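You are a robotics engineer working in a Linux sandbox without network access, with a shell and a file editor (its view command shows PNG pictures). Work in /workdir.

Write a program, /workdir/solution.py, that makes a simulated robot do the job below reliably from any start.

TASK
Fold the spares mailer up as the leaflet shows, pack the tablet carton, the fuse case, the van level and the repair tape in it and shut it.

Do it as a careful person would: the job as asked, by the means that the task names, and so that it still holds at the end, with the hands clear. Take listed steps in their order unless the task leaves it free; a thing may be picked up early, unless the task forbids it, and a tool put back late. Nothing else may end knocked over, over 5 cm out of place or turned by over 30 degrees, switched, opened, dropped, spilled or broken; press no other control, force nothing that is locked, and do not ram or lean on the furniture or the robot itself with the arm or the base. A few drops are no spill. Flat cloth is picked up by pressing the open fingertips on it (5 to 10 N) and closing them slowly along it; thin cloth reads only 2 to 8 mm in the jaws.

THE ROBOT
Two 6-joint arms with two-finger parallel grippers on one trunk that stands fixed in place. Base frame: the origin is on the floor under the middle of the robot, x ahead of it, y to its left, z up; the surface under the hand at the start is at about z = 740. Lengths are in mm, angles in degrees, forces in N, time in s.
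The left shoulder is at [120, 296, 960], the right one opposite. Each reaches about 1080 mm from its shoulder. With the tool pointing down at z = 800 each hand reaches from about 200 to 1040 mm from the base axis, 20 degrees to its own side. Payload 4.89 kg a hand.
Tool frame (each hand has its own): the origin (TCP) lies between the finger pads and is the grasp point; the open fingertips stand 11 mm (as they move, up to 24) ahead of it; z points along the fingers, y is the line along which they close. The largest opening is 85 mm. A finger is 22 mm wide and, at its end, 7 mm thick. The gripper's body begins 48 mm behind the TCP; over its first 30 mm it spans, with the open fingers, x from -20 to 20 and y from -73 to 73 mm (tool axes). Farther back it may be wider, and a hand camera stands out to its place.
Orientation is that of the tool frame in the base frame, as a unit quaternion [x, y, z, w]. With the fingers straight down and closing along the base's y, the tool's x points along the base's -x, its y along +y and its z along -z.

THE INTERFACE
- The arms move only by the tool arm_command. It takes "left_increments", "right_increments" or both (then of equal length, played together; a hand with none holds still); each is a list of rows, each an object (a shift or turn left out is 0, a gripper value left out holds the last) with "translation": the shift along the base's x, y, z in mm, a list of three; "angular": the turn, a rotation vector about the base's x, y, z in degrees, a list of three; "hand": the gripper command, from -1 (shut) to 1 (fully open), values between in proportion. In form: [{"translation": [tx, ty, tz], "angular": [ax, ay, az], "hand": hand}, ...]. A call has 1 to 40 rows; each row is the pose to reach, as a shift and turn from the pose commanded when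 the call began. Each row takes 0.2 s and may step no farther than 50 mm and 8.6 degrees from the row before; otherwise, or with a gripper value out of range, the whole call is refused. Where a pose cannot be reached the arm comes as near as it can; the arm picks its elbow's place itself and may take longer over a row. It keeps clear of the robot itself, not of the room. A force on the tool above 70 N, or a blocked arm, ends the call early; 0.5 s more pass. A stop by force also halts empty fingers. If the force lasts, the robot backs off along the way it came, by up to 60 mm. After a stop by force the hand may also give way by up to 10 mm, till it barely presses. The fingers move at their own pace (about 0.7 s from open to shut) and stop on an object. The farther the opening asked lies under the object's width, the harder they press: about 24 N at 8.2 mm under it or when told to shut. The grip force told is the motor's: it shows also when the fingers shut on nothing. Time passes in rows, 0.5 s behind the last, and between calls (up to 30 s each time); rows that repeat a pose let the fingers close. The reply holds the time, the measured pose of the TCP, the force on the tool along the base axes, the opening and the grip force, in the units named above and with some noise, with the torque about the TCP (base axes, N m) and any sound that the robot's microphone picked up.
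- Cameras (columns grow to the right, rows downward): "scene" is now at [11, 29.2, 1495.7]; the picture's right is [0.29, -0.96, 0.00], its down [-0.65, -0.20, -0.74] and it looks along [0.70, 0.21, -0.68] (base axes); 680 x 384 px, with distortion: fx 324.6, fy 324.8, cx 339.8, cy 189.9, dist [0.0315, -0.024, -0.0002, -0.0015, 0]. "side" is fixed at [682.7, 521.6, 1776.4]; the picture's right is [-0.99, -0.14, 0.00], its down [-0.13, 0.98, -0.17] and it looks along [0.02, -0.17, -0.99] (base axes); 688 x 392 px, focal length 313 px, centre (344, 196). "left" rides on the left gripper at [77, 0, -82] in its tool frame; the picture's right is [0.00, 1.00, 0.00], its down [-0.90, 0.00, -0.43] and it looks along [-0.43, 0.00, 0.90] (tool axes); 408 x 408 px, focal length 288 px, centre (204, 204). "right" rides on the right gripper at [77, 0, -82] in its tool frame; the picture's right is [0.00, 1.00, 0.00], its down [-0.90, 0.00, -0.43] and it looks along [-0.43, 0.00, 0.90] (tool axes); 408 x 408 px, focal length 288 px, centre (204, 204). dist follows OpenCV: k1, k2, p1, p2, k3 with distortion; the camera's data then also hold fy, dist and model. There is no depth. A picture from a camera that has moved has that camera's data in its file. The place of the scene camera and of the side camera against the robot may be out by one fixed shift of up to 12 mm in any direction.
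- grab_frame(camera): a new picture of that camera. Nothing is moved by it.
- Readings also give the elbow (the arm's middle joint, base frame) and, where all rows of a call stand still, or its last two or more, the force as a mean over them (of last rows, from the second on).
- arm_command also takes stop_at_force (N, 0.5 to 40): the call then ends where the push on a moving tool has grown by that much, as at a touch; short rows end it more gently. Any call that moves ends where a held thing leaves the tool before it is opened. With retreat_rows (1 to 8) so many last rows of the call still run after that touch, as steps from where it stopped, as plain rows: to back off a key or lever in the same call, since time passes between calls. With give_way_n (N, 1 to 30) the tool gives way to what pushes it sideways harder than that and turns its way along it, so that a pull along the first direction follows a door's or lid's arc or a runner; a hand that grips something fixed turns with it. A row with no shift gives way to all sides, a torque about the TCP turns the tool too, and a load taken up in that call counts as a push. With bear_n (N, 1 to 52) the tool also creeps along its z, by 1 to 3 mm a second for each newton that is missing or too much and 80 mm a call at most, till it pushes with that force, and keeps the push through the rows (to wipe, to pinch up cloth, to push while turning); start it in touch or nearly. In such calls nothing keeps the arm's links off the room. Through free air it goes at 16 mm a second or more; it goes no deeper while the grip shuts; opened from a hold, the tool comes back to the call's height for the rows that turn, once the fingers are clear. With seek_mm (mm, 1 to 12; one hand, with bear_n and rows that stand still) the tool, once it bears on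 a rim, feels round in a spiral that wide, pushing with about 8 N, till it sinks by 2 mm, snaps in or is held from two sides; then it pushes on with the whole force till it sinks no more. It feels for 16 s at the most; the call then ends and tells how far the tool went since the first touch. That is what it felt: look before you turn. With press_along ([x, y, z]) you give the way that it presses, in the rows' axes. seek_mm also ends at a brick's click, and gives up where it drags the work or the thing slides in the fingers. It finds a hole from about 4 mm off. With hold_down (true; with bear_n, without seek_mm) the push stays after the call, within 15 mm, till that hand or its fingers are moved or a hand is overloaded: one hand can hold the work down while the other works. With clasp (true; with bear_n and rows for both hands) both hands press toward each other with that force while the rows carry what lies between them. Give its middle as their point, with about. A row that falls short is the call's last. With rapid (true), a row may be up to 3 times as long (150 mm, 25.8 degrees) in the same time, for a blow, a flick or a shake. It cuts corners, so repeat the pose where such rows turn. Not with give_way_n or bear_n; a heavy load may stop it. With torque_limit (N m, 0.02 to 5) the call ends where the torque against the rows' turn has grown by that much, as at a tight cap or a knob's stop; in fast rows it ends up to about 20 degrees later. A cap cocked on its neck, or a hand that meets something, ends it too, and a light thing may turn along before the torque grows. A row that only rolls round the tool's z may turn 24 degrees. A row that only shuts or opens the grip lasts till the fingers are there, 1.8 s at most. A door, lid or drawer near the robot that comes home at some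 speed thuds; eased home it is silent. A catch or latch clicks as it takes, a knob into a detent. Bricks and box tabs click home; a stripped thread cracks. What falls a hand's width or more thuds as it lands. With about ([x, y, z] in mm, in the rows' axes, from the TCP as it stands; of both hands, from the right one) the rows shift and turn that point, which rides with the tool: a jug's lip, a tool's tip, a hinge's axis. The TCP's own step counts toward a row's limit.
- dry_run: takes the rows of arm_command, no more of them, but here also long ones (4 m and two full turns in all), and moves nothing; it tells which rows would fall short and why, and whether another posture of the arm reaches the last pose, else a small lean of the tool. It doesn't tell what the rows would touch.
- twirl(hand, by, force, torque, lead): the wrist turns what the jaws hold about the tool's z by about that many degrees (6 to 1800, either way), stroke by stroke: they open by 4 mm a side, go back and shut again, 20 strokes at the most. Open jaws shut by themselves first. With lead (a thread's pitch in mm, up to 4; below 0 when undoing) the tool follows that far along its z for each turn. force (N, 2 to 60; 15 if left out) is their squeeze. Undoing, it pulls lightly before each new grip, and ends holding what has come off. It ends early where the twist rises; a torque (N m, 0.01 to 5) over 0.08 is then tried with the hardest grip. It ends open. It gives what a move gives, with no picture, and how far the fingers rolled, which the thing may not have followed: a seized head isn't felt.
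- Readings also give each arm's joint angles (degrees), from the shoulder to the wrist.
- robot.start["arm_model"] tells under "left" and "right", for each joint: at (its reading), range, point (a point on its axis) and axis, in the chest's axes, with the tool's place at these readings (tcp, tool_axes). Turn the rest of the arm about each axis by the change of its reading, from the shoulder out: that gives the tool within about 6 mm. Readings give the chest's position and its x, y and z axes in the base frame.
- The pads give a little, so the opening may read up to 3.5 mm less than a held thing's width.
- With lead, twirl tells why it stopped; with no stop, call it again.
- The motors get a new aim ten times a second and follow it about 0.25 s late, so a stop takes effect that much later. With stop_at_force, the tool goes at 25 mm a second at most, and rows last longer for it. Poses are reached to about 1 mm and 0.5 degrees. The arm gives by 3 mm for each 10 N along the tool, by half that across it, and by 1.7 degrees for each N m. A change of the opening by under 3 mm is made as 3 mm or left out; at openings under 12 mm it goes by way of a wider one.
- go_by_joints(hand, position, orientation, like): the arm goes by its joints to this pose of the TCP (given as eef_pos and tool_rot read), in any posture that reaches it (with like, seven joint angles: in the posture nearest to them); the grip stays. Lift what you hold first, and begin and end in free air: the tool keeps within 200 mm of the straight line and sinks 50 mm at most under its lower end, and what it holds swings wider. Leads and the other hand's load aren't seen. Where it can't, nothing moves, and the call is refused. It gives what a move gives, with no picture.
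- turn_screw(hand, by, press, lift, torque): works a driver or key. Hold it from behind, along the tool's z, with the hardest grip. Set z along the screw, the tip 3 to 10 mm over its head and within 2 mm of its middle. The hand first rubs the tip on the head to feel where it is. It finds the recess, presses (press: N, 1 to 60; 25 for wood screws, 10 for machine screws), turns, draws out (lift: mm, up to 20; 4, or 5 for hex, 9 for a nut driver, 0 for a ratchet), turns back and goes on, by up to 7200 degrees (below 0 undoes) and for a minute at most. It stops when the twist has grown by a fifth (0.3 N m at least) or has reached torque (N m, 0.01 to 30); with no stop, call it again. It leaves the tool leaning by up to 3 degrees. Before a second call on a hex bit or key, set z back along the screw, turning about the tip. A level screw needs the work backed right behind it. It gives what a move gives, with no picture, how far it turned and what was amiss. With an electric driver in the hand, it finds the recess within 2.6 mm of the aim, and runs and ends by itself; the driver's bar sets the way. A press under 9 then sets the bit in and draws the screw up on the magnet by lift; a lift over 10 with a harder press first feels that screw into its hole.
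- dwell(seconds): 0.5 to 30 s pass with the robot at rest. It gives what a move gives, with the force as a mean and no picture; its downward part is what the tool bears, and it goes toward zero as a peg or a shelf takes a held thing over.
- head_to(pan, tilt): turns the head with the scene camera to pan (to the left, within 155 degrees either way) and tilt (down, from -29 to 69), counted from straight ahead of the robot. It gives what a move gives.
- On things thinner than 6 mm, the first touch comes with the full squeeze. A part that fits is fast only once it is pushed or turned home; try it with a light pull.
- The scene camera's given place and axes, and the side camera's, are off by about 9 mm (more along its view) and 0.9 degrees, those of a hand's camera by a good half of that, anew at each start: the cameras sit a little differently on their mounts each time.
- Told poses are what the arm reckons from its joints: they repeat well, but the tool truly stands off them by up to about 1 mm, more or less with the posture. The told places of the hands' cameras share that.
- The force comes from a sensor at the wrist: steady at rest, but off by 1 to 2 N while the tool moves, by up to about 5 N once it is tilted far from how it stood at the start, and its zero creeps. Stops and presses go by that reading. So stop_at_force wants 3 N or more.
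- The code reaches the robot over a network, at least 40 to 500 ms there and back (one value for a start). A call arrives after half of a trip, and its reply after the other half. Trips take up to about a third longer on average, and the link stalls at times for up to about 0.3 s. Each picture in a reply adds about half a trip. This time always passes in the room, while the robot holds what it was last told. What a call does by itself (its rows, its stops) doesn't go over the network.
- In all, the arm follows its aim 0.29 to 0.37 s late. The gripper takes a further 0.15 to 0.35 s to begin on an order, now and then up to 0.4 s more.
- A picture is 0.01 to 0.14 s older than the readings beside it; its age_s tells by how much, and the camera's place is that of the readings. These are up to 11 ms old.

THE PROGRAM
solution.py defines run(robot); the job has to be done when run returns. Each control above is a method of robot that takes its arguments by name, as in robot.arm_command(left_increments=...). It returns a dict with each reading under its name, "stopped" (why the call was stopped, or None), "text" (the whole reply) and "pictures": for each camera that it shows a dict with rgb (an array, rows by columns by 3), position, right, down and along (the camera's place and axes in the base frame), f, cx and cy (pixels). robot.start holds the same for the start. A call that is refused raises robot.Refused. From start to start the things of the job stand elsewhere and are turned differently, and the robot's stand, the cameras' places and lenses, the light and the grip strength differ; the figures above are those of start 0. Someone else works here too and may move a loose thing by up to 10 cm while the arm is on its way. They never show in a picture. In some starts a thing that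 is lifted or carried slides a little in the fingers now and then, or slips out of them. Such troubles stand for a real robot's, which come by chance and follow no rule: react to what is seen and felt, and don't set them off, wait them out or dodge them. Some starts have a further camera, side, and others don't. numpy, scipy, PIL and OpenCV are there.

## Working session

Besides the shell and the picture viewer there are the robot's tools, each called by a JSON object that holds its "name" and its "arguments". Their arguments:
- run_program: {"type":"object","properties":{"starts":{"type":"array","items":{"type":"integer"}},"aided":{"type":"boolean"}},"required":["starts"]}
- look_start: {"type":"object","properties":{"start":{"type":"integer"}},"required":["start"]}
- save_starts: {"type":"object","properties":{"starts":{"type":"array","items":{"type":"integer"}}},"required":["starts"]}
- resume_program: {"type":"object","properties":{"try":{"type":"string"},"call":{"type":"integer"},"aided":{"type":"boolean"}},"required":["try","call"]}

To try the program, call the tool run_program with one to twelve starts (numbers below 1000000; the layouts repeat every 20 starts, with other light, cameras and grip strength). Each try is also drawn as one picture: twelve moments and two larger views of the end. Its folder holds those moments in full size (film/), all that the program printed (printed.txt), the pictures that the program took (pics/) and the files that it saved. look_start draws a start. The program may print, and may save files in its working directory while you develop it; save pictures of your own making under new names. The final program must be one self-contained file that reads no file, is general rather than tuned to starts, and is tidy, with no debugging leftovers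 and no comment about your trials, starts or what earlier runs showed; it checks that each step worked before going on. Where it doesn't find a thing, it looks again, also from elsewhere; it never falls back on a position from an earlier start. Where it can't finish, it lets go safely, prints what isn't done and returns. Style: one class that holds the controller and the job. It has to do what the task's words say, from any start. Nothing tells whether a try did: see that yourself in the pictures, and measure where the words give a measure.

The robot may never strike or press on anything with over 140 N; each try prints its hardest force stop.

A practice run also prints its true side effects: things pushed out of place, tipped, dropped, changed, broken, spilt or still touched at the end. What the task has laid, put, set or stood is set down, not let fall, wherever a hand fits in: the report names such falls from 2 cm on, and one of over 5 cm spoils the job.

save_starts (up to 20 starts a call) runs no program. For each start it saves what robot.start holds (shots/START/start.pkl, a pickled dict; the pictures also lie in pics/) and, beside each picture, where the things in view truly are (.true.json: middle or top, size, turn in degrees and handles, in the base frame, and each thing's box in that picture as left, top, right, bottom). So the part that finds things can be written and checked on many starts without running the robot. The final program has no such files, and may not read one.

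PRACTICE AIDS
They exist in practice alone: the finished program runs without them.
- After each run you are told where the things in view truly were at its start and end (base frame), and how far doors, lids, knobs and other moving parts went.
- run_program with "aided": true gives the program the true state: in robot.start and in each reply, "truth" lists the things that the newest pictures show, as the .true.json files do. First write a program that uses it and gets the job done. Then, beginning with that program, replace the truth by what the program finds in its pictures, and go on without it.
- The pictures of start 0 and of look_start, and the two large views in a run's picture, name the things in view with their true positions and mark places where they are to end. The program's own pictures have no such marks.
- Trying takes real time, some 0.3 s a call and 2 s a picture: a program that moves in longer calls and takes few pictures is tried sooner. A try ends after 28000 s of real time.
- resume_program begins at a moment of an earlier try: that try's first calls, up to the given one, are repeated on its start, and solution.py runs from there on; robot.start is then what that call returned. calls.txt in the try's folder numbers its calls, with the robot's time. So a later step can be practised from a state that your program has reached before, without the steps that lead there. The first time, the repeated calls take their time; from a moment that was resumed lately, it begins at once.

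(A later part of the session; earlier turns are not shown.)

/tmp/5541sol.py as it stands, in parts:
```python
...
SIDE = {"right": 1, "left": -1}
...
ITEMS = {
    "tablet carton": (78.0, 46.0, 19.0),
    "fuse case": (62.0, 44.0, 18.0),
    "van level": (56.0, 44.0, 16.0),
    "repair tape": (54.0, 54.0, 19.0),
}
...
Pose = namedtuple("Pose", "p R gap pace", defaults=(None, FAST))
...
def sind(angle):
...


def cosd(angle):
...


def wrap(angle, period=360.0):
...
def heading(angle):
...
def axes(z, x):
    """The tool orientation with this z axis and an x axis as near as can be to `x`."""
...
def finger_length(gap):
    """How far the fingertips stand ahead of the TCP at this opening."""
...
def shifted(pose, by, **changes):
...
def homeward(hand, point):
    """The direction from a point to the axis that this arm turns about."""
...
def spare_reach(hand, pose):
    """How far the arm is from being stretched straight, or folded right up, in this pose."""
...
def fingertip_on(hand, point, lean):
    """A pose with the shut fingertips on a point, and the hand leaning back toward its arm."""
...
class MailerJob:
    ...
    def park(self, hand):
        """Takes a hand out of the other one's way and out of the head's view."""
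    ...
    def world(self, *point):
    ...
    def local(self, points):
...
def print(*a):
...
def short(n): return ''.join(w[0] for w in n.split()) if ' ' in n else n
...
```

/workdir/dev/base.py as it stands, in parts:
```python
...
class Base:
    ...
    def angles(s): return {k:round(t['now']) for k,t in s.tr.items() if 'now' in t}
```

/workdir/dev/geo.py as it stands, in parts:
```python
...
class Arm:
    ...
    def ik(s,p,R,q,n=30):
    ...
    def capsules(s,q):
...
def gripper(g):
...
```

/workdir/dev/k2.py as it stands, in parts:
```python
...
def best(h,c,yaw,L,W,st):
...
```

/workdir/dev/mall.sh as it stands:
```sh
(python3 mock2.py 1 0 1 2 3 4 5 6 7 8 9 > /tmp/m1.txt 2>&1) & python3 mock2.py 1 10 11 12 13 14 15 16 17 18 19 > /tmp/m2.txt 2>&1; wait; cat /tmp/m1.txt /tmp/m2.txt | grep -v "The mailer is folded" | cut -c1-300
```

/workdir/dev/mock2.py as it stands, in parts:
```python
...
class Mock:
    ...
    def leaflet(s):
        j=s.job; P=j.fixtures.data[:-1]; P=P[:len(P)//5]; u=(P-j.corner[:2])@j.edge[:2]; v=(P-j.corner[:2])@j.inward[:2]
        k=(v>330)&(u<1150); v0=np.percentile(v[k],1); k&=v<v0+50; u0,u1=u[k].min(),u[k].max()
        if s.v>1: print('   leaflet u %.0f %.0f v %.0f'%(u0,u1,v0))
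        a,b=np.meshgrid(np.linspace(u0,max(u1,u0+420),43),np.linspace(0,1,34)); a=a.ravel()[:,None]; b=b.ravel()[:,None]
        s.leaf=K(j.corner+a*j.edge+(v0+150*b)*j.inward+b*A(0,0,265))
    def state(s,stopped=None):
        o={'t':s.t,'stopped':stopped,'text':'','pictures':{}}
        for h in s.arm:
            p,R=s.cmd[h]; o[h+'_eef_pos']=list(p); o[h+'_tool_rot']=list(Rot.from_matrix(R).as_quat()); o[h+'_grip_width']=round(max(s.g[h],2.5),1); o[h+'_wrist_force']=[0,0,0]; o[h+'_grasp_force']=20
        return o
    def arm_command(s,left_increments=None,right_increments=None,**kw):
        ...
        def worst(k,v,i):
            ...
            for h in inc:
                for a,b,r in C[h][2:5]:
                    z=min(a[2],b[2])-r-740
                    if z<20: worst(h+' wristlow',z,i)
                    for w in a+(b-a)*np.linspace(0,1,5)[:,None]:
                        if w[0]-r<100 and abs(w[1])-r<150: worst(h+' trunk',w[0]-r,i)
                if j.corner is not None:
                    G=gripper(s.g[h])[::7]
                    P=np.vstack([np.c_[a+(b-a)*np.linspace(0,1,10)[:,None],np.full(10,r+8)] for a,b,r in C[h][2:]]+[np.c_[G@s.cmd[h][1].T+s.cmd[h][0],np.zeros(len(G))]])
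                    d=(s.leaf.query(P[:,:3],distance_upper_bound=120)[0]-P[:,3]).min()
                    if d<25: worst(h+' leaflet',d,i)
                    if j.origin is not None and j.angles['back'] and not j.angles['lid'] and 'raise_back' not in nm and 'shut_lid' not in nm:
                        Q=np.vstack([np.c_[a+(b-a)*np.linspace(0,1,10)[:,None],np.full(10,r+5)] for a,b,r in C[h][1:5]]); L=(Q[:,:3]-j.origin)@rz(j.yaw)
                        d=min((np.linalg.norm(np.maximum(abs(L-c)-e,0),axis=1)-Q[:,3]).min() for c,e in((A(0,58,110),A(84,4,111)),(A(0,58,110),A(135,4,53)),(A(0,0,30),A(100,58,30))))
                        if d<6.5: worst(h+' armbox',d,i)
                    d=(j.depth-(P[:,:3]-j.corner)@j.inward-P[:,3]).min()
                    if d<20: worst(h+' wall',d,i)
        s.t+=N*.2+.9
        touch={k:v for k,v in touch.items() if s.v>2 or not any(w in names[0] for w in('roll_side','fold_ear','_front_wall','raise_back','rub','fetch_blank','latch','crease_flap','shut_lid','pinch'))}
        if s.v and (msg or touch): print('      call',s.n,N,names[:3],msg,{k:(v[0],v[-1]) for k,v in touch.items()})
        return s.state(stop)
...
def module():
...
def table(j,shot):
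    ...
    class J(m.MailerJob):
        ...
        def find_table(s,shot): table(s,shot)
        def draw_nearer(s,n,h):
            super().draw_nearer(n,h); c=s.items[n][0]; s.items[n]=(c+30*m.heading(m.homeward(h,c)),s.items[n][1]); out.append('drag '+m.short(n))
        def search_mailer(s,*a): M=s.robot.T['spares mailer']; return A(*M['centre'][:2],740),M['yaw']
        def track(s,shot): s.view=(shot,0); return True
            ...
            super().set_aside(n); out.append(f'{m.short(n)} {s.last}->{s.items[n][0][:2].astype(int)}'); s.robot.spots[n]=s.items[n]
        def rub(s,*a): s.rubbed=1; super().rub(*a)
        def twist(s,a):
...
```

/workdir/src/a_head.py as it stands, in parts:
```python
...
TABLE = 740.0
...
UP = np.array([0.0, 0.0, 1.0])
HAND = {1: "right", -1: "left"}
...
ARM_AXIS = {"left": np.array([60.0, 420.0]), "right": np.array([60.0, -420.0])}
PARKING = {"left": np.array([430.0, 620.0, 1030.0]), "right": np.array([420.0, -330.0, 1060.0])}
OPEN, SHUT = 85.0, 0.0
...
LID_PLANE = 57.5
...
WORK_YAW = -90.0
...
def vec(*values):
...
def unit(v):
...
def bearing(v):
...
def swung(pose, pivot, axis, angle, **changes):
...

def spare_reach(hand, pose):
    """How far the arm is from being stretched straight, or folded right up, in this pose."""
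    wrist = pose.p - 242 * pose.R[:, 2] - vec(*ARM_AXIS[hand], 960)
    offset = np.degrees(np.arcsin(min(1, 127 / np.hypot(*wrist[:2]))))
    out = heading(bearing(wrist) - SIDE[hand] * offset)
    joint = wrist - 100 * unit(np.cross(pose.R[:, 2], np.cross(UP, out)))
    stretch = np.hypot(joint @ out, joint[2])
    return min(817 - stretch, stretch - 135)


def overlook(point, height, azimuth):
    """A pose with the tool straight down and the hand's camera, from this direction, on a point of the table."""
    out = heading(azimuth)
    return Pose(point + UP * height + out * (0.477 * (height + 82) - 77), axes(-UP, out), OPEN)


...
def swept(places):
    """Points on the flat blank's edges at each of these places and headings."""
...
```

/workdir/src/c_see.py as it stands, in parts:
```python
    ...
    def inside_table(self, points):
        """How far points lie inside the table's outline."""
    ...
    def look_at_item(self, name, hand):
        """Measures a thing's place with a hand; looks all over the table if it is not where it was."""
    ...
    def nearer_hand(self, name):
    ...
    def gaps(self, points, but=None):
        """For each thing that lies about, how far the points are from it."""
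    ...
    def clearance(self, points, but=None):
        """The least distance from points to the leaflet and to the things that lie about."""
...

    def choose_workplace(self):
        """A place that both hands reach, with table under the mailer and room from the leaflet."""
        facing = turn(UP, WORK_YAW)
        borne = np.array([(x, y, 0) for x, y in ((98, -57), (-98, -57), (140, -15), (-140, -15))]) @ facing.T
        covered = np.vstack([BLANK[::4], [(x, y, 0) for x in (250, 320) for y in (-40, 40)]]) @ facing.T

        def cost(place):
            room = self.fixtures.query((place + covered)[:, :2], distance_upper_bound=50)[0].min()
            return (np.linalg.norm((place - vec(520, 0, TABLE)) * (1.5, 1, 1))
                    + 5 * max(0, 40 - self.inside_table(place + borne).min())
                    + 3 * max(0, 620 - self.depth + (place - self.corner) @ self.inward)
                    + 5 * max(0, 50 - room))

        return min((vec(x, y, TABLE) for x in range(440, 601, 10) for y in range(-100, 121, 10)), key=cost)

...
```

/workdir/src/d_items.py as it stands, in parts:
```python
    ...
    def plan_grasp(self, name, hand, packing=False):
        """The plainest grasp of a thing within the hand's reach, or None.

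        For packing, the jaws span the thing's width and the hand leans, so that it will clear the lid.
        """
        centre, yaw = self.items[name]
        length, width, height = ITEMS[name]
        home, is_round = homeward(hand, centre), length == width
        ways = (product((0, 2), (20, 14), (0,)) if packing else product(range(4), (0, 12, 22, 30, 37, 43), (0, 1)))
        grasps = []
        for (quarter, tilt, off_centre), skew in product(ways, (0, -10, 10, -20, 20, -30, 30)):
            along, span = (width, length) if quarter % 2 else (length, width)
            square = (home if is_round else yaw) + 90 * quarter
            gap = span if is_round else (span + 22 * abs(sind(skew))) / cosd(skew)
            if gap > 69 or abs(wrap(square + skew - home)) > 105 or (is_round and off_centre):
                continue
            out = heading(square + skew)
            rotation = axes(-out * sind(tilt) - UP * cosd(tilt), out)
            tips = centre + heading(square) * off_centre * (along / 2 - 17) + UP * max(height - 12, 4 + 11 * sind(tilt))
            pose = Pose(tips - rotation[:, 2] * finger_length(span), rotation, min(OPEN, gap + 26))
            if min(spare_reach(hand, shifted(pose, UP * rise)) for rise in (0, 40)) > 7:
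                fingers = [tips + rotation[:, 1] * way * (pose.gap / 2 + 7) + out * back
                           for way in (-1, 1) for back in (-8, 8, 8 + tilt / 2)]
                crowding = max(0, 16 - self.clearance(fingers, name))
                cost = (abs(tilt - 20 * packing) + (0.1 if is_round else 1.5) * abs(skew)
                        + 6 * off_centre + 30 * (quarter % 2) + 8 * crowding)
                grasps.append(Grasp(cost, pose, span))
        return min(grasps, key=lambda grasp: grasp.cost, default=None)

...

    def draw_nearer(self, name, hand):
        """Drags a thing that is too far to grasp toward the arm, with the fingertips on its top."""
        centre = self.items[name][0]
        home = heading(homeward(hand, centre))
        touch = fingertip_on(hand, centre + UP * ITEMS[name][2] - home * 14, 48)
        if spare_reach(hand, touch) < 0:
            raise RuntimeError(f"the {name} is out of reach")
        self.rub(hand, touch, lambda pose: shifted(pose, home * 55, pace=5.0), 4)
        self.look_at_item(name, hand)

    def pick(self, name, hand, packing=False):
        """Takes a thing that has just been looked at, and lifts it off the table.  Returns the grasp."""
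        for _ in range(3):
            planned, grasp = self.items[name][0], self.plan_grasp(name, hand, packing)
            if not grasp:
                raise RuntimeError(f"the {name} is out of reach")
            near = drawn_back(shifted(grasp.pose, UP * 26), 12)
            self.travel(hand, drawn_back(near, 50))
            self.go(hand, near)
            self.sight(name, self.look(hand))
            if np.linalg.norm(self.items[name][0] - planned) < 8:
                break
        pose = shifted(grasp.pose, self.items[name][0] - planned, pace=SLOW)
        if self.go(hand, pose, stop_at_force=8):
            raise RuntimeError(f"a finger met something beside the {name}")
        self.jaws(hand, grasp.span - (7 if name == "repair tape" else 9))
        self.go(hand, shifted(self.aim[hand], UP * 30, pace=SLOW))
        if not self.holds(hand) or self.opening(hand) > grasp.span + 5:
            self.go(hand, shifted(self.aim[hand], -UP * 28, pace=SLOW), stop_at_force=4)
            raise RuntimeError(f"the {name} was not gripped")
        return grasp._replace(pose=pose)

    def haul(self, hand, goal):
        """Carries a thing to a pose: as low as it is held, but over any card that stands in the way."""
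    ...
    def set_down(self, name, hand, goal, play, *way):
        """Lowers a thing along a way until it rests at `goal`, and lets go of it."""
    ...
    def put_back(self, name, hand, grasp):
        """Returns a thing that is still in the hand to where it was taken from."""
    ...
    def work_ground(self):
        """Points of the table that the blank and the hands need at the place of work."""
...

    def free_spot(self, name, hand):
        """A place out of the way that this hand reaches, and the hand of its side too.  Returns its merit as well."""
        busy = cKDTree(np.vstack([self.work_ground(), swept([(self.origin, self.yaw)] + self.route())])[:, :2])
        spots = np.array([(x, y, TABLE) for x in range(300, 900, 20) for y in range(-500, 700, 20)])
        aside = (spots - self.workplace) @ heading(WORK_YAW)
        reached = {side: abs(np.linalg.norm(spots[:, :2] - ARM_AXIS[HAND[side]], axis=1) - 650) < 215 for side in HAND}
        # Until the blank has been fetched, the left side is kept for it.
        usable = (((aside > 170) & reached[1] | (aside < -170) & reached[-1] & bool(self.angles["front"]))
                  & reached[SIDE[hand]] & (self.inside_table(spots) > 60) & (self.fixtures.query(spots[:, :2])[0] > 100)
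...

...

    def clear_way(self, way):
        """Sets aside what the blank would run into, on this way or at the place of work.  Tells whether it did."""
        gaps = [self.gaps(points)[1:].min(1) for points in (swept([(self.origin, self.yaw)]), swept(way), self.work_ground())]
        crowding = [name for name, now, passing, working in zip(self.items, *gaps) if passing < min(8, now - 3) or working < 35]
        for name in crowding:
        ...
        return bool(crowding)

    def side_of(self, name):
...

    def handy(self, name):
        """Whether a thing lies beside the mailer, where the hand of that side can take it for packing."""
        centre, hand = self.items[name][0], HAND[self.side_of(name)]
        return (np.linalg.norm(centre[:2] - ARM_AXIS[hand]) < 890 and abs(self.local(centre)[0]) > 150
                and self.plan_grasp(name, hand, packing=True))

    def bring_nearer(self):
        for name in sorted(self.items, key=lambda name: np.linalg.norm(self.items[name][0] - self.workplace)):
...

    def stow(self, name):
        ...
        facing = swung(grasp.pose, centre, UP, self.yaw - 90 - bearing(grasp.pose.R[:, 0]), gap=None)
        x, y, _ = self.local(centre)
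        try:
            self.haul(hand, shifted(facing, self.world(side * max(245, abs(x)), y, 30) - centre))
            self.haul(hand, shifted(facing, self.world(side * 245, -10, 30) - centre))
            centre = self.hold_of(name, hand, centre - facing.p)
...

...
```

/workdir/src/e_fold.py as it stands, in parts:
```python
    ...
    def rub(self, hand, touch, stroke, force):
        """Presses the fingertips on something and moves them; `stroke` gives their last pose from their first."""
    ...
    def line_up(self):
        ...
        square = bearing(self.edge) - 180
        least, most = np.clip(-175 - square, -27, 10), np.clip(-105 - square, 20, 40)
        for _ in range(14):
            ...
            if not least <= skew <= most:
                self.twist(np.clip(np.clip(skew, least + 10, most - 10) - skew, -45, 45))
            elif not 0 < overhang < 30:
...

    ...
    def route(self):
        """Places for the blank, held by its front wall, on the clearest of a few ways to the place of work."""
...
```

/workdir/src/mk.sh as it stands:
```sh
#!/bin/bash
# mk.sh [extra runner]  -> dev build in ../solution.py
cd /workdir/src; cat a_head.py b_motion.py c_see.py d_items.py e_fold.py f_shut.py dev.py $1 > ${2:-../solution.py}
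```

View /tmp/m.png

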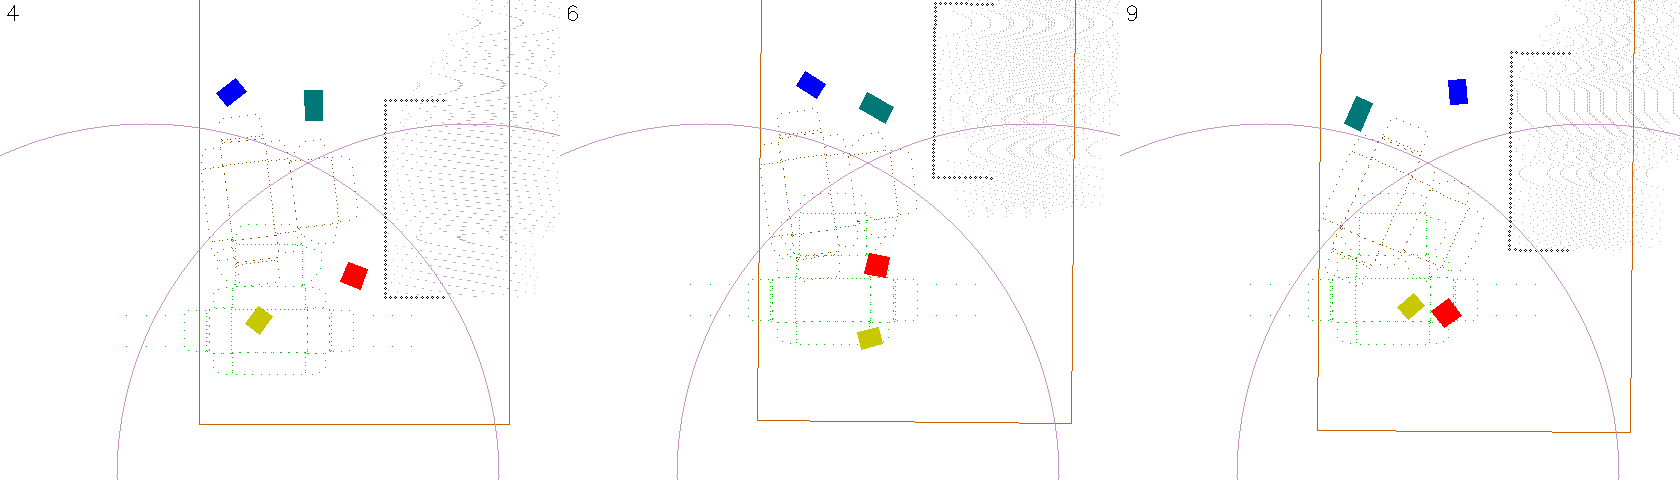

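```bash
cd /workdir/dev; cat > g2.py <<'E'
from mock2 import *
m=module()
from itertools import product
for n,name in((9,'fuse case'),(6,'tablet carton'),(4,'tablet carton')):
    r=Mock(n,0); j=type('J',(m.MailerJob,),{})(r); r.job=j; table(j,None)
    if 'leaflet' in r.T:
        L=r.T['leaflet']; a,b=np.meshgrid(np.linspace(-210,210,43),np.linspace(0,1,34)); R=rz(L['yaw']); r.leaf=K(A(*L['centre'][:2],740)+np.c_[a.ravel(),-96+135*b.ravel(),265*b.ravel()]@R.T)
    def clear(hand,pose):
        arm=r.arm[hand]; q,e=arm.ik(A(700,-200*m.SIDE[hand],900),m.axes(-m.UP,(-1,0,0)),arm.q0); q,e=arm.ik(pose.p,pose.R,q,100); C=arm.capsules(q); G=gripper(60)[::7]
        return [round((r.leaf.query(a+(b-a)*np.linspace(0,1,20)[:,None])[0]).min()-rr) for a,b,rr in C[2:]]+[round(r.leaf.query(G@pose.R.T+pose.p)[0].min())]
    t=r.T[name]; centre=A(*t['centre'][:2],740); yaw=t['yaw']; length,width,height=m.ITEMS[name]
    for hand in('right','left'):
        home=m.homeward(hand,centre); print(n,name,hand)
        for quarter,tilt,off,skew in product(range(4),(30,37,43),(1,),(0,-10,10,-20,20,-30,30)):
            along,span=(width,length) if quarter%2 else (length,width)
            square=yaw+90*quarter; gap=(span+22*abs(m.sind(skew)))/m.cosd(skew)
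            if gap>69 or abs(m.wrap(square+skew-home))>105: continue
            out=m.heading(square+skew); R=m.axes(-out*m.sind(tilt)-m.UP*m.cosd(tilt),out)
            tips=centre+m.heading(square)*off*(along/2-17)+m.UP*max(height-12,4+11*m.sind(tilt))
            pose=m.Pose(tips-R[:,2]*m.finger_length(span),R); sp=min(m.spare_reach(hand,m.shifted(pose,m.UP*x)) for x in(0,40))
            if sp>0: print('  ',tilt,skew,'az-home %.0f'%m.wrap(square+skew-home),'spare %.0f'%sp,clear(hand,pose))
        for lean in(40,44,48,52):
          for back in(-14,10):
            pose=m.fingertip_on(hand,centre+m.UP*height+back*m.heading(home),lean); sp=m.spare_reach(hand,pose)
            if sp>0: print('   drag',lean,back,'spare %.0f'%sp,clear(hand,pose))
E
python3 g2.py
```

```text
9 fuse case right
   37 0 az-home -14 spare 13 [-5, -4, 114, 109, 69]
   37 -10 az-home -24 spare 4 [6, 20, 138, 120, 76]
   37 10 az-home -4 spare 18 [-21, -27, 89, 98, 63]
   37 20 az-home 6 spare 18 [-40, -38, 67, 87, 58]
   37 30 az-home 16 spare 14 [-36, -37, 47, 77, 41]
   43 0 az-home -14 spare 24 [-9, -15, 101, 105, 67]
   43 -10 az-home -24 spare 14 [9, 12, 130, 118, 75]
   43 10 az-home -4 spare 30 [-34, -39, 73, 93, 60]
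   43 20 az-home 6 spare 31 [-42, -39, 47, 81, 53]
   43 30 az-home 16 spare 26 [-26, -36, 24, 69, 32]
   drag 40 10 spare 16 [-29, -34, 79, 98, 67]
   drag 44 -14 spare 1 [-41, -38, 72, 100, 70]
   drag 44 10 spare 25 [-38, -36, 67, 94, 64]
   drag 48 -14 spare 8 [-44, -38, 60, 96, 67]
   drag 48 10 spare 32 [-41, -36, 54, 90, 61]
   drag 52 -14 spare 13 [-39, -41, 48, 92, 64]
   drag 52 10 spare 37 [-42, -39, 42, 85, 58]
9 fuse case left
6 tablet carton right
   30 -10 az-home 28 spare 10 [-41, -36, 66, 88, 38]
   30 -20 az-home 18 spare 18 [-33, -37, 79, 94, 52]
   30 -30 az-home 8 spare 22 [-20, -25, 94, 102, 69]
   37 0 az-home 38 spare 14 [-8, -38, 27, 58, 13]
   37 -10 az-home 28 spare 27 [-17, -37, 41, 74, 25]
   37 -20 az-home 18 spare 36 [-25, -27, 57, 84, 40]
   37 -30 az-home 8 spare 41 [-23, -21, 75, 93, 58]
   43 0 az-home 38 spare 24 [18, -38, 4, 30, 3]
   43 -10 az-home 28 spare 38 [9, -23, 21, 48, 15]
   43 10 az-home 48 spare 6 [23, -40, -9, 17, 2]
   43 -20 az-home 18 spare 48 [0, -11, 40, 70, 30]
   43 -30 az-home 8 spare 53 [-6, -4, 61, 85, 49]
   drag 40 -14 spare 12 [-7, -12, 107, 129, 101]
   drag 40 10 spare 36 [-7, -11, 104, 121, 92]
   drag 44 -14 spare 21 [-17, -22, 97, 124, 94]
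   drag 44 10 spare 45 [-7, -10, 96, 116, 86]
   drag 48 -14 spare 27 [-22, -26, 88, 119, 88]
   drag 48 10 spare 52 [-4, -3, 87, 111, 80]
   drag 52 -14 spare 32 [-20, -18, 79, 114, 83]
   drag 52 10 spare 56 [3, 5, 80, 106, 75]
6 tablet carton left
   drag 40 10 spare 18 [356, 255, 203, 178, 120]
   drag 44 -14 spare 2 [344, 240, 194, 169, 111]
   drag 44 10 spare 26 [354, 252, 203, 178, 121]
   drag 48 -14 spare 9 [342, 236, 194, 168, 112]
   drag 48 10 spare 33 [352, 249, 202, 177, 121]
   drag 52 -14 spare 14 [340, 233, 192, 168, 112]
   drag 52 10 spare 38 [351, 246, 201, 176, 122]
4 tablet carton right
   30 0 az-home -22 spare 7 [30, 75, 191, 178, 137]
   30 10 az-home -12 spare 14 [27, 55, 170, 169, 133]
   30 20 az-home -2 spare 18 [19, 37, 151, 160, 131]
   30 30 az-home 8 spare 17 [8, 20, 133, 152, 121]
   37 0 az-home -22 spare 24 [42, 64, 178, 175, 135]
   37 -10 az-home -32 spare 12 [45, 89, 204, 187, 143]
   37 10 az-home -12 spare 32 [33, 41, 153, 164, 130]
   37 20 az-home -2 spare 36 [22, 18, 129, 153, 125]
   37 30 az-home 8 spare 36 [3, -2, 108, 143, 110]
   43 0 az-home -22 spare 34 [44, 55, 167, 172, 134]
   43 -10 az-home -32 spare 21 [51, 82, 196, 185, 143]
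   43 10 az-home -12 spare 44 [33, 28, 138, 160, 126]
   43 -20 az-home -42 spare 4 [47, 110, 220, 198, 151]
   43 20 az-home -2 spare 48 [8, 2, 111, 147, 119]
   43 30 az-home 8 spare 48 [-15, -21, 86, 136, 102]
   drag 40 -14 spare 4 [-8, 20, 130, 165, 138]
   drag 40 10 spare 28 [13, 13, 123, 155, 130]
   drag 44 -14 spare 12 [-3, 9, 118, 159, 132]
   drag 44 10 spare 36 [8, 2, 110, 150, 125]
   drag 48 -14 spare 19 [-3, -2, 105, 154, 128]
   drag 48 10 spare 43 [-4, -10, 97, 146, 120]
   drag 52 -14 spare 24 [-8, -13, 92, 149, 124]
   drag 52 10 spare 48 [-15, -21, 85, 141, 116]
4 tablet carton left
   30 -20 az-home 5 spare 3 [382, 278, 220, 197, 150]
   30 -30 az-home -5 spare 4 [400, 295, 231, 205, 155]
   37 0 az-home 25 spare 7 [332, 230, 191, 175, 135]
   37 -10 az-home 15 spare 16 [354, 251, 206, 187, 143]
   37 -20 az-home 5 spare 22 [378, 272, 221, 198, 150]
   37 -30 az-home -5 spare 23 [400, 293, 234, 208, 157]
   43 0 az-home 25 spare 16 [320, 218, 187, 172, 134]
   43 -10 az-home 15 spare 27 [347, 242, 204, 185, 143]
   43 10 az-home 35 spare 2 [295, 195, 170, 160, 126]
   43 -20 az-home 5 spare 34 [374, 266, 220, 198, 151]
   43 -30 az-home -5 spare 35 [400, 290, 236, 209, 158]
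   drag 40 10 spare 15 [396, 290, 238, 213, 164]
   drag 44 10 spare 24 [395, 286, 238, 213, 164]
   drag 48 -14 spare 6 [383, 273, 229, 204, 158]
   drag 48 10 spare 30 [393, 283, 238, 213, 164]
   drag 52 -14 spare 11 [382, 270, 228, 204, 158]
   drag 52 10 spare 35 [392, 279, 238, 213, 164]
```

```bash
cd /workdir/src; python3 - <<'E'
s=open('a_head.py').read()
a=s.index('def spare_reach('); b=s.index('def overlook(')
s=s[:a]+'''def wrist_joints(hand, pose):
    """Where the three joints of the wrist are from the shoulder, the hand's own first."""
    wrist = pose.p - 242 * pose.R[:, 2] - vec(*ARM_AXIS[hand], SHOULDER)
    offset = np.degrees(np.arcsin(min(1, 127 / np.hypot(*wrist[:2]))))
    out = heading(bearing(wrist) - SIDE[hand] * offset)
    middle = wrist - 100 * unit(np.cross(pose.R[:, 2], np.cross(UP, out)))
    return wrist, middle, out * (middle @ out) + UP * middle[2]


def spare_reach(hand, pose):
    """How far the arm is from being stretched straight, or folded right up, in this pose."""
    stretch = np.linalg.norm(wrist_joints(hand, pose)[2])
    return min(2 * ARM_LINK - stretch, stretch - 135)


def skeleton(hand, pose):
    """Points along the hand, its camera, the wrist and the forearm."""
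    *joints, last = wrist_joints(hand, pose)
    elbow = last / 2 + axes(last, UP)[:, 0] * np.sqrt(max(0, ARM_LINK ** 2 - last @ last / 4))
    chain = [pose.p + pose.R @ point for point in ((0, 0, -40), (55, 0, -90), (0, 0, -120))]
    chain += [vec(*ARM_AXIS[hand], SHOULDER) + joint for joint in (*joints, last, elbow)]
    return np.vstack([np.linspace(a, b, 8) for a, b in zip(chain, chain[1:])])


'''+s[b:]
s=s.replace('''PARKING =''','''SHOULDER, ARM_LINK, ARM_RADIUS = 960.0, 408.5, 45.0
PARKING =''')
open('a_head.py','w').write(s)

s=open('c_see.py').read()
s=s.replace('''    def choose_workplace(''','''    def elbow_room(self, hand, pose):
        """How far an arm stays from the leaflet, which is 265 high and leans back by half of that."""
        points = skeleton(hand, pose)
        heights = np.minimum(points[:, 2] - TABLE, 265)
        across = self.fixtures.query(points[:, :2] - np.outer(heights / 2, self.inward[:2]), distance_upper_bound=120)[0]
        return np.hypot(across, points[:, 2] - TABLE - heights).min() - ARM_RADIUS

    def choose_workplace(''')
open('c_see.py','w').write(s)

s=open('d_items.py').read()
s=s.replace('''                crowding = max(0, 16 - self.clearance(fingers, name))
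''','''                crowding = max(0, 16 - self.clearance(fingers, name)) + max(0, 25 - self.elbow_room(hand, pose))
''')
a=s.index('    def draw_nearer('); b=s.index('    def pick(')
s=s[:a]+'''    def draw_nearer(self, name):
        """Drags a far thing toward an arm, with the fingertips on its top.  Tells whether an arm could."""
        centre = self.items[name][0]
        for hand in (self.nearer_hand(name), HAND[-SIDE[self.nearer_hand(name)]]):
            home = heading(homeward(hand, centre))
            touch = fingertip_on(hand, centre + UP * ITEMS[name][2] - home * 12, 48)
            if 2 < spare_reach(hand, touch) < 160 and self.elbow_room(hand, touch) > 20:
                self.park(HAND[-SIDE[hand]])
                self.rub(hand, touch, lambda pose: shifted(pose, home * 55, pace=5.0), 4)
                self.look_at_item(name, hand)
                return True
        return False

'''+s[b:]
a=s.index('    def free_spot('); b=s.index('    def clear_way(')
s=s[:a]+'''    def within_reach(self, points, side):
        """Which points the hand of this side reaches with ease, its arm passing wide of the mailer's lid."""
        out = points[..., :2] - ARM_AXIS[HAND[side]]
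        lid = (self.workplace + heading(WORK_YAW + 90) * LID_PLANE)[:2] - ARM_AXIS[HAND[side]]
        reach = np.linalg.norm(out, axis=-1)
        passing = np.linalg.norm(lid - out * np.clip(out @ lid / reach ** 2, 0, 1)[..., None], axis=-1)
        return (380 < reach) & (reach < 885) & (passing > 170) & (side * (points - self.workplace) @ heading(WORK_YAW) > 0)

    def plan_move(self, name, hand):
        """Where this hand had best put a thing, to be out of the way and ready for packing: the cost and the spot."""
        grasp = self.plan_grasp(name, hand)
        spots = np.array([(x, y, TABLE) for x in range(260, 900, 20) for y in range(-500, 700, 20)])
        busy = cKDTree(np.vstack([self.work_ground(), swept([(self.origin, self.yaw)] + self.route())])[:, :2])
        room, apart = busy.query(spots[:, :2])[0], self.gaps(spots, name).min(0)
        # Until the blank has been fetched, the left side is kept for it.
        sides = HAND if self.angles["front"] else (1,)
        usable = (np.any([self.within_reach(spots, side) & self.within_reach(spots + (15, 0, 0), side) for side in sides], axis=0)
                  & (room > 68) & (apart > 55) & (self.inside_table(spots) > 60)
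                  & ((spots - self.corner) @ self.inward < self.depth - 210) & (self.fixtures.query(spots[:, :2])[0] > 90))
        costs = (np.maximum(0, 90 - room) + 1.5 * np.maximum(0, 75 - apart) + 0.05 * np.linalg.norm(spots - self.workplace, axis=1)
                 + 15 * (np.linalg.norm(spots[:, :2] - ARM_AXIS[HAND[-SIDE[hand]]], axis=1) < 900))
        for cost, spot in sorted(zip(costs[usable], spots[usable]), key=lambda option: option[0]) if grasp else ():
            goal = self.placing(name, hand, grasp, spot)
            if spare_reach(hand, goal) > 30 and self.elbow_room(hand, goal) > 25:
                return grasp.cost + cost, hand, spot
        return np.inf, hand, None

    def placing(self, name, hand, grasp, spot):
        """The pose that sets a thing down on a spot, with the hand turned toward its arm."""
        centre = self.items[name][0]
        turned = swung(grasp.pose, centre, UP, homeward(hand, spot) - bearing(grasp.pose.R[:, 0]))
        return shifted(turned, spot - centre, gap=None)

    def set_aside(self, name):
        """Moves a thing to a free spot, with the hand that does that best."""
        self.look_at_item(name, self.nearer_hand(name))
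        for _ in range(6):
            cost, hand, spot = min(self.plan_move(name, hand) for hand in SIDE)
            if cost < 160 or not self.draw_nearer(name):
                break
        if spot is None:
            raise RuntimeError(f"there is no way to move the {name}")
        self.park(HAND[-SIDE[hand]])
        grasp = self.pick(name, hand)
        goal = self.placing(name, hand, grasp, spot)
        try:
            self.haul(hand, shifted(goal, UP * 30))
            self.set_down(name, hand, goal, 20)
        except RuntimeError:
            self.put_back(name, hand, grasp)
            raise
        self.items[name] = (spot, self.items[name][1] + bearing(goal.R[:, 0]) - bearing(grasp.pose.R[:, 0]))
        self.park(hand)

'''+s[b:]
s=s.replace("or working < 35]","or working < 25]")
a=s.index('    def handy('); b=s.index('    def bring_nearer(')
s=s[:a]+'''    def handy(self, name):
        """Whether a thing lies where the hand of its side can take it for packing."""
        side = self.side_of(name)
        grasp = self.plan_grasp(name, HAND[side], packing=True)
        return self.within_reach(self.items[name][0], side) and grasp and grasp.cost < 150

'''+s[b:]
s=s.replace('''        x, y, _ = self.local(centre)
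        try:
            self.haul(hand, shifted(facing, self.world(side * max(245, abs(x)), y, 30) - centre))
''','''        try:
            if self.local(centre)[1] > 140:
                self.haul(hand, shifted(grasp.pose, self.world(side * 245, 140, 30) - centre, gap=None))
''')
open('d_items.py','w').write(s)
s=open('e_fold.py').read()
s=s.replace("least, most = np.clip(-175 - square, -27, 10), np.clip(-105 - square, 20, 40)","least, most = np.clip(-175 - square, -27, 10), np.clip(-100 - square, 20, 40)").replace("most - 10) - skew","most - 15) - skew")
open('e_fold.py','w').write(s)

s=open('../dev/mock2.py').read()
s=s.replace("""        def draw_nearer(s,n,h):
            super().draw_nearer(n,h); c=s.items[n][0]; s.items[n]=(c+30*m.heading(m.homeward(h,c)),s.items[n][1]); out.append('drag '+m.short(n))
""","""        def draw_nearer(s,n):
            r=super().draw_nearer(n); c=s.items[n][0]
            if r: s.items[n]=(c+30*m.heading(m.homeward(s.rubbed,c)),s.items[n][1]); out.append('drag '+s.rubbed[0]+' '+m.short(n))
            return r
""").replace("s.rubbed=1;","s.rubbed=a[0];")
s=s.replace("""    def state(s,stopped=None):""","""        if 'leaflet' in s.T:
            L=s.T['leaflet']; a,b=np.meshgrid(np.linspace(-210,210,43),np.linspace(0,1,34)); s.leaf=K(A(*L['centre'][:2],740)+np.c_[a.ravel(),-96+135*b.ravel(),265*b.ravel()]@rz(L['yaw']).T)
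    def state(s,stopped=None):""")
s=s.replace("np.linspace(u0,max(u1,u0+420),43)","np.linspace(u0,u0+430,43)").replace("v0+150*b","v0+135*b").replace("np.full(10,r+8)] for a,b,r in C[h][2:]","np.full(10,r)] for a,b,r in C[h][2:]").replace("if d<25: worst(h+' leaflet'","if d<15: worst(h+' leaflet'").replace("if d<20: worst(h+' wall'","if d<15: worst(h+' wall'")
open('../dev/mock2.py','w').write(s)
E
cd ../dev; bash mall.sh
```

```text
== start 0
   vl r0/c0->[ 720 -200], rt r0/c0->[ 640 -280], slide 55 clear 40, route 70 [510  30], tc l43/c79->[660 260] | t 733
== start 1
   vl r0/c0->[ 720 -200], rt r0/c0->[ 720 -300], slide 80 clear 96, route 38 [480  30], fc l37/c43->[660 260], tc l12/c18->[760 220] | t 761
== start 2
   vl r0/c0->[ 720 -200], rt r0/c0->[ 640 -280], slide 80 clear 154, route 41 [500  40], drag l tc, drag l tc, tc l37/c82->[640 280], fc l22/c28->[800 200] | t 788
== start 3
      call 98 16 ['travel:423', 'fetch_blank:1107', 'fold_front:1262'] {'left limit2': (4.0, 14)} {}
      call 99 6 ['fetch_blank:1108', 'fold_front:1262', 'fold:1293'] {'left limit2': (5.3, 0)} {}
   fc l0/c0->[ 660 -180], vl r0/c0->[ 780 -140], rt r0/c0->[ 660 -300], twist -19 clear 44, slide 80 clear 118, slide 39 clear 177, route 60 [500  50], tc l37/c58->[640 280] | t 798
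== start 4
      call 123 28 ['fold_ear:1141', 'fold_right_side:1277', 'fold:1296'] {'right leaflet': (13.7, 6)} {}
      call 196 15 ['travel:423', 'watch:497', 'look_at_item:740'] {'right wall': (-20.1, 11), 'right trunk': (96.6, 10)} {}
      call 197 1 ['look:484', 'watch:498', 'look_at_item:740'] {'right trunk': (96.6, 0)} {}
   vl l0/c0->[260 -80], slide 80 clear 22, route 47 [440 100], tc l43/c49->[800 200], fc l37/c37->[740 -60] | t 751
== start 5
   vl r0/c0->[ 780 -120], slide 80 clear 95, slide 34 clear 125, route 68 [480  90], tc l12/c18->[620 320], fc l43/c64->[740 300] | t 749
== start 6
      call 103 2 ['pick:859', 'set_aside:948', 'bring_nearer:979'] {'right leaflet': (4.1, 1)} {}
      call 104 1 ['look:484', 'pick:860', 'set_aside:948'] {'right leaflet': (4.1, 0)} {}
      call 105 4 ['pick:864', 'set_aside:948', 'bring_nearer:979'] {'right leaflet': (-9.9, 3)} {}
      call 106 1 ['pick:866', 'set_aside:948', 'bring_nearer:979'] {'right leaflet': (-9.9, 0)} {}
      call 107 3 ['pick:867', 'set_aside:948', 'bring_nearer:979'] {'right leaflet': (-5.4, 0)} {}
      call 108 9 ['haul:880', 'set_aside:951', 'bring_nearer:979'] {'right leaflet': (2.7, 1)} {}
   vl r0/c0->[ 640 -320], rt l0/c0->[300  80], slide 80 clear 69, route 63 [520  90], drag l tc, tc r22/c58->[ 780 -120], fc l43/c73->[880 180] | t 811
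== start 7
   fc l0/c0->[ 640 -140], vl r0/c0->[ 780 -120], rt r0/c0->[ 720 -220], slide 80 clear 93, slide 25 clear 117, route 60 [480  90], tc l37/c82->[620 320] | t 779
== start 8
   vl r0/c0->[ 700 -220], rt r0/c0->[ 800 -180], slide 80 clear 54, slide 80 clear 104, slide 14 clear 116, route 86 [500  50], tc l22/c22->[640 280], fc l22/c28->[760 260] | t 798
== start 9
      call 116 4 ['pick:864', 'set_aside:948', 'bring_nearer:979'] {'right leaflet': (8.0, 3)} {}
      call 117 1 ['pick:866', 'set_aside:948', 'bring_nearer:979'] {'right leaflet': (8.0, 0)} {}
      call 118 3 ['pick:867', 'set_aside:948', 'bring_nearer:979'] {'right leaflet': (12.1, 0)} {}
      call 119 11 ['haul:880', 'set_aside:951', 'bring_nearer:979'] {'right leaflet': (-33.5, 5)} {}
      call 201 4 ['pick:864', 'stow:992', 'pack:1020'] {'right leaflet': (9.6, 3)} {}
      call 202 1 ['pick:866', 'stow:992', 'pack:1020'] {'right leaflet': (9.6, 0)} {}
      call 203 3 ['pick:867', 'stow:992', 'pack:1020'] {'right leaflet': (14.0, 0)} {}
      call 215 15 ['travel:423', 'watch:497', 'look_at_item:740'] {'right wall': (8.2, 10)} {}
   tc l12/c18->[280  80], vl l0/c0->[280 -40], rt l0/c0->[ 360 -120], twist 39 clear 158, slide 28 clear 169, route 58 [520  90], fc r43/c109->[ 780 -120], pack fc r14/c51 | t 781
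== start 10
   vl r0/c0->[ 720 -200], slide 80 clear 55, slide 69 clear 65, rt r12/c12->[ 640 -280], route 83 [500  40], fc l12/c12->[640 280], drag l tc, tc l30/c81->[800 200] | t 795
== start 11
   vl r0/c0->[ 780 -120], rt r0/c0->[ 700 -220], slide 80 clear 29, route 57 [490  50], tc l0/c0->[640 280], fc l37/c58->[780 220] | t 763
== start 12
   vl r0/c0->[ 680 -280], slide 80 clear 80, route 44 [540 -40], rt r12/c12->[ 840 -200], fc l30/c36->[720 200], tc l22/c28->[840 120] | t 756
== start 13
      call 90 11 ['travel:423', 'pick:858', 'set_aside:948'] {'left leaflet': (4.0, 10)} {}
      call 91 2 ['pick:859', 'set_aside:948', 'bring_nearer:979'] {'left leaflet': (1.0, 1)} {}
      call 92 1 ['look:484', 'pick:860', 'set_aside:948'] {'left leaflet': (1.0, 0)} {}
      call 93 4 ['pick:864', 'set_aside:948', 'bring_nearer:979'] {'left leaflet': (1.0, 1)} {}
      call 94 1 ['pick:866', 'set_aside:948', 'bring_nearer:979'] {'left leaflet': (0.9, 0)} {}
      call 95 3 ['pick:867', 'set_aside:948', 'bring_nearer:979'] {'left leaflet': (0.6, 2)} {}
      call 96 16 ['haul:880', 'set_aside:951', 'bring_nearer:979'] {'left leaflet': (0.6, 0)} {}
   vl r0/c0->[ 740 -180], rt r0/c0->[ 660 -260], slide 79 clear 79, route 42 [480  80], fc l37/c43->[620 320], tc l37/c67->[780 240] | t 762
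== start 14
      call 36 11 ['travel:423', 'pick:858', 'set_aside:948'] {'left limit2': (5.6, 10)} {}
   tc l0/c0->[ 660 -240], vl r0/c0->[ 820 -160], rt r0/c0->[ 780 -260], twist 45 clear 130, twist 40 clear 55, slide 80 clear 219, slide 44 clear 249, route 60 [510  50], fc l43/c79->[660 280] | t 828
== start 15
   vl r0/c0->[ 720 -200], rt r0/c0->[ 640 -280], slide 80 clear 134, route 74 [500  30], tc l43/c79->[660 260], fc l30/c60->[780 220] | t 764
== start 16
   fc l12/c12->[ 640 -180], vl r0/c0->[ 760 -160], rt r0/c0->[ 700 -280], slide 80 clear 85, slide 47 clear 95, route 56 [500  60], tc l43/c49->[640 300] | t 780
== start 17
   fc l12/c12->[ 640 -180], vl r0/c0->[ 760 -180], rt r0/c0->[ 700 -280], slide 80 clear 99, slide 18 clear 99, route 56 [500  60], tc l22/c22->[640 300] | t 774
== start 18
   vl r0/c0->[ 640 -280], rt r0/c0->[ 780 -220], slide 80 clear 57, slide 80 clear 93, route 79 [510  40], fc l0/c6->[660 280], tc l30/c36->[780 240] | t 770
== start 19
   vl r0/c0->[ 740 -180], rt r0/c0->[ 660 -260], slide 73 clear 51, route 53 [500  60], fc l12/c42->[640 300], tc l22/c28->[740 280] | t 761
```

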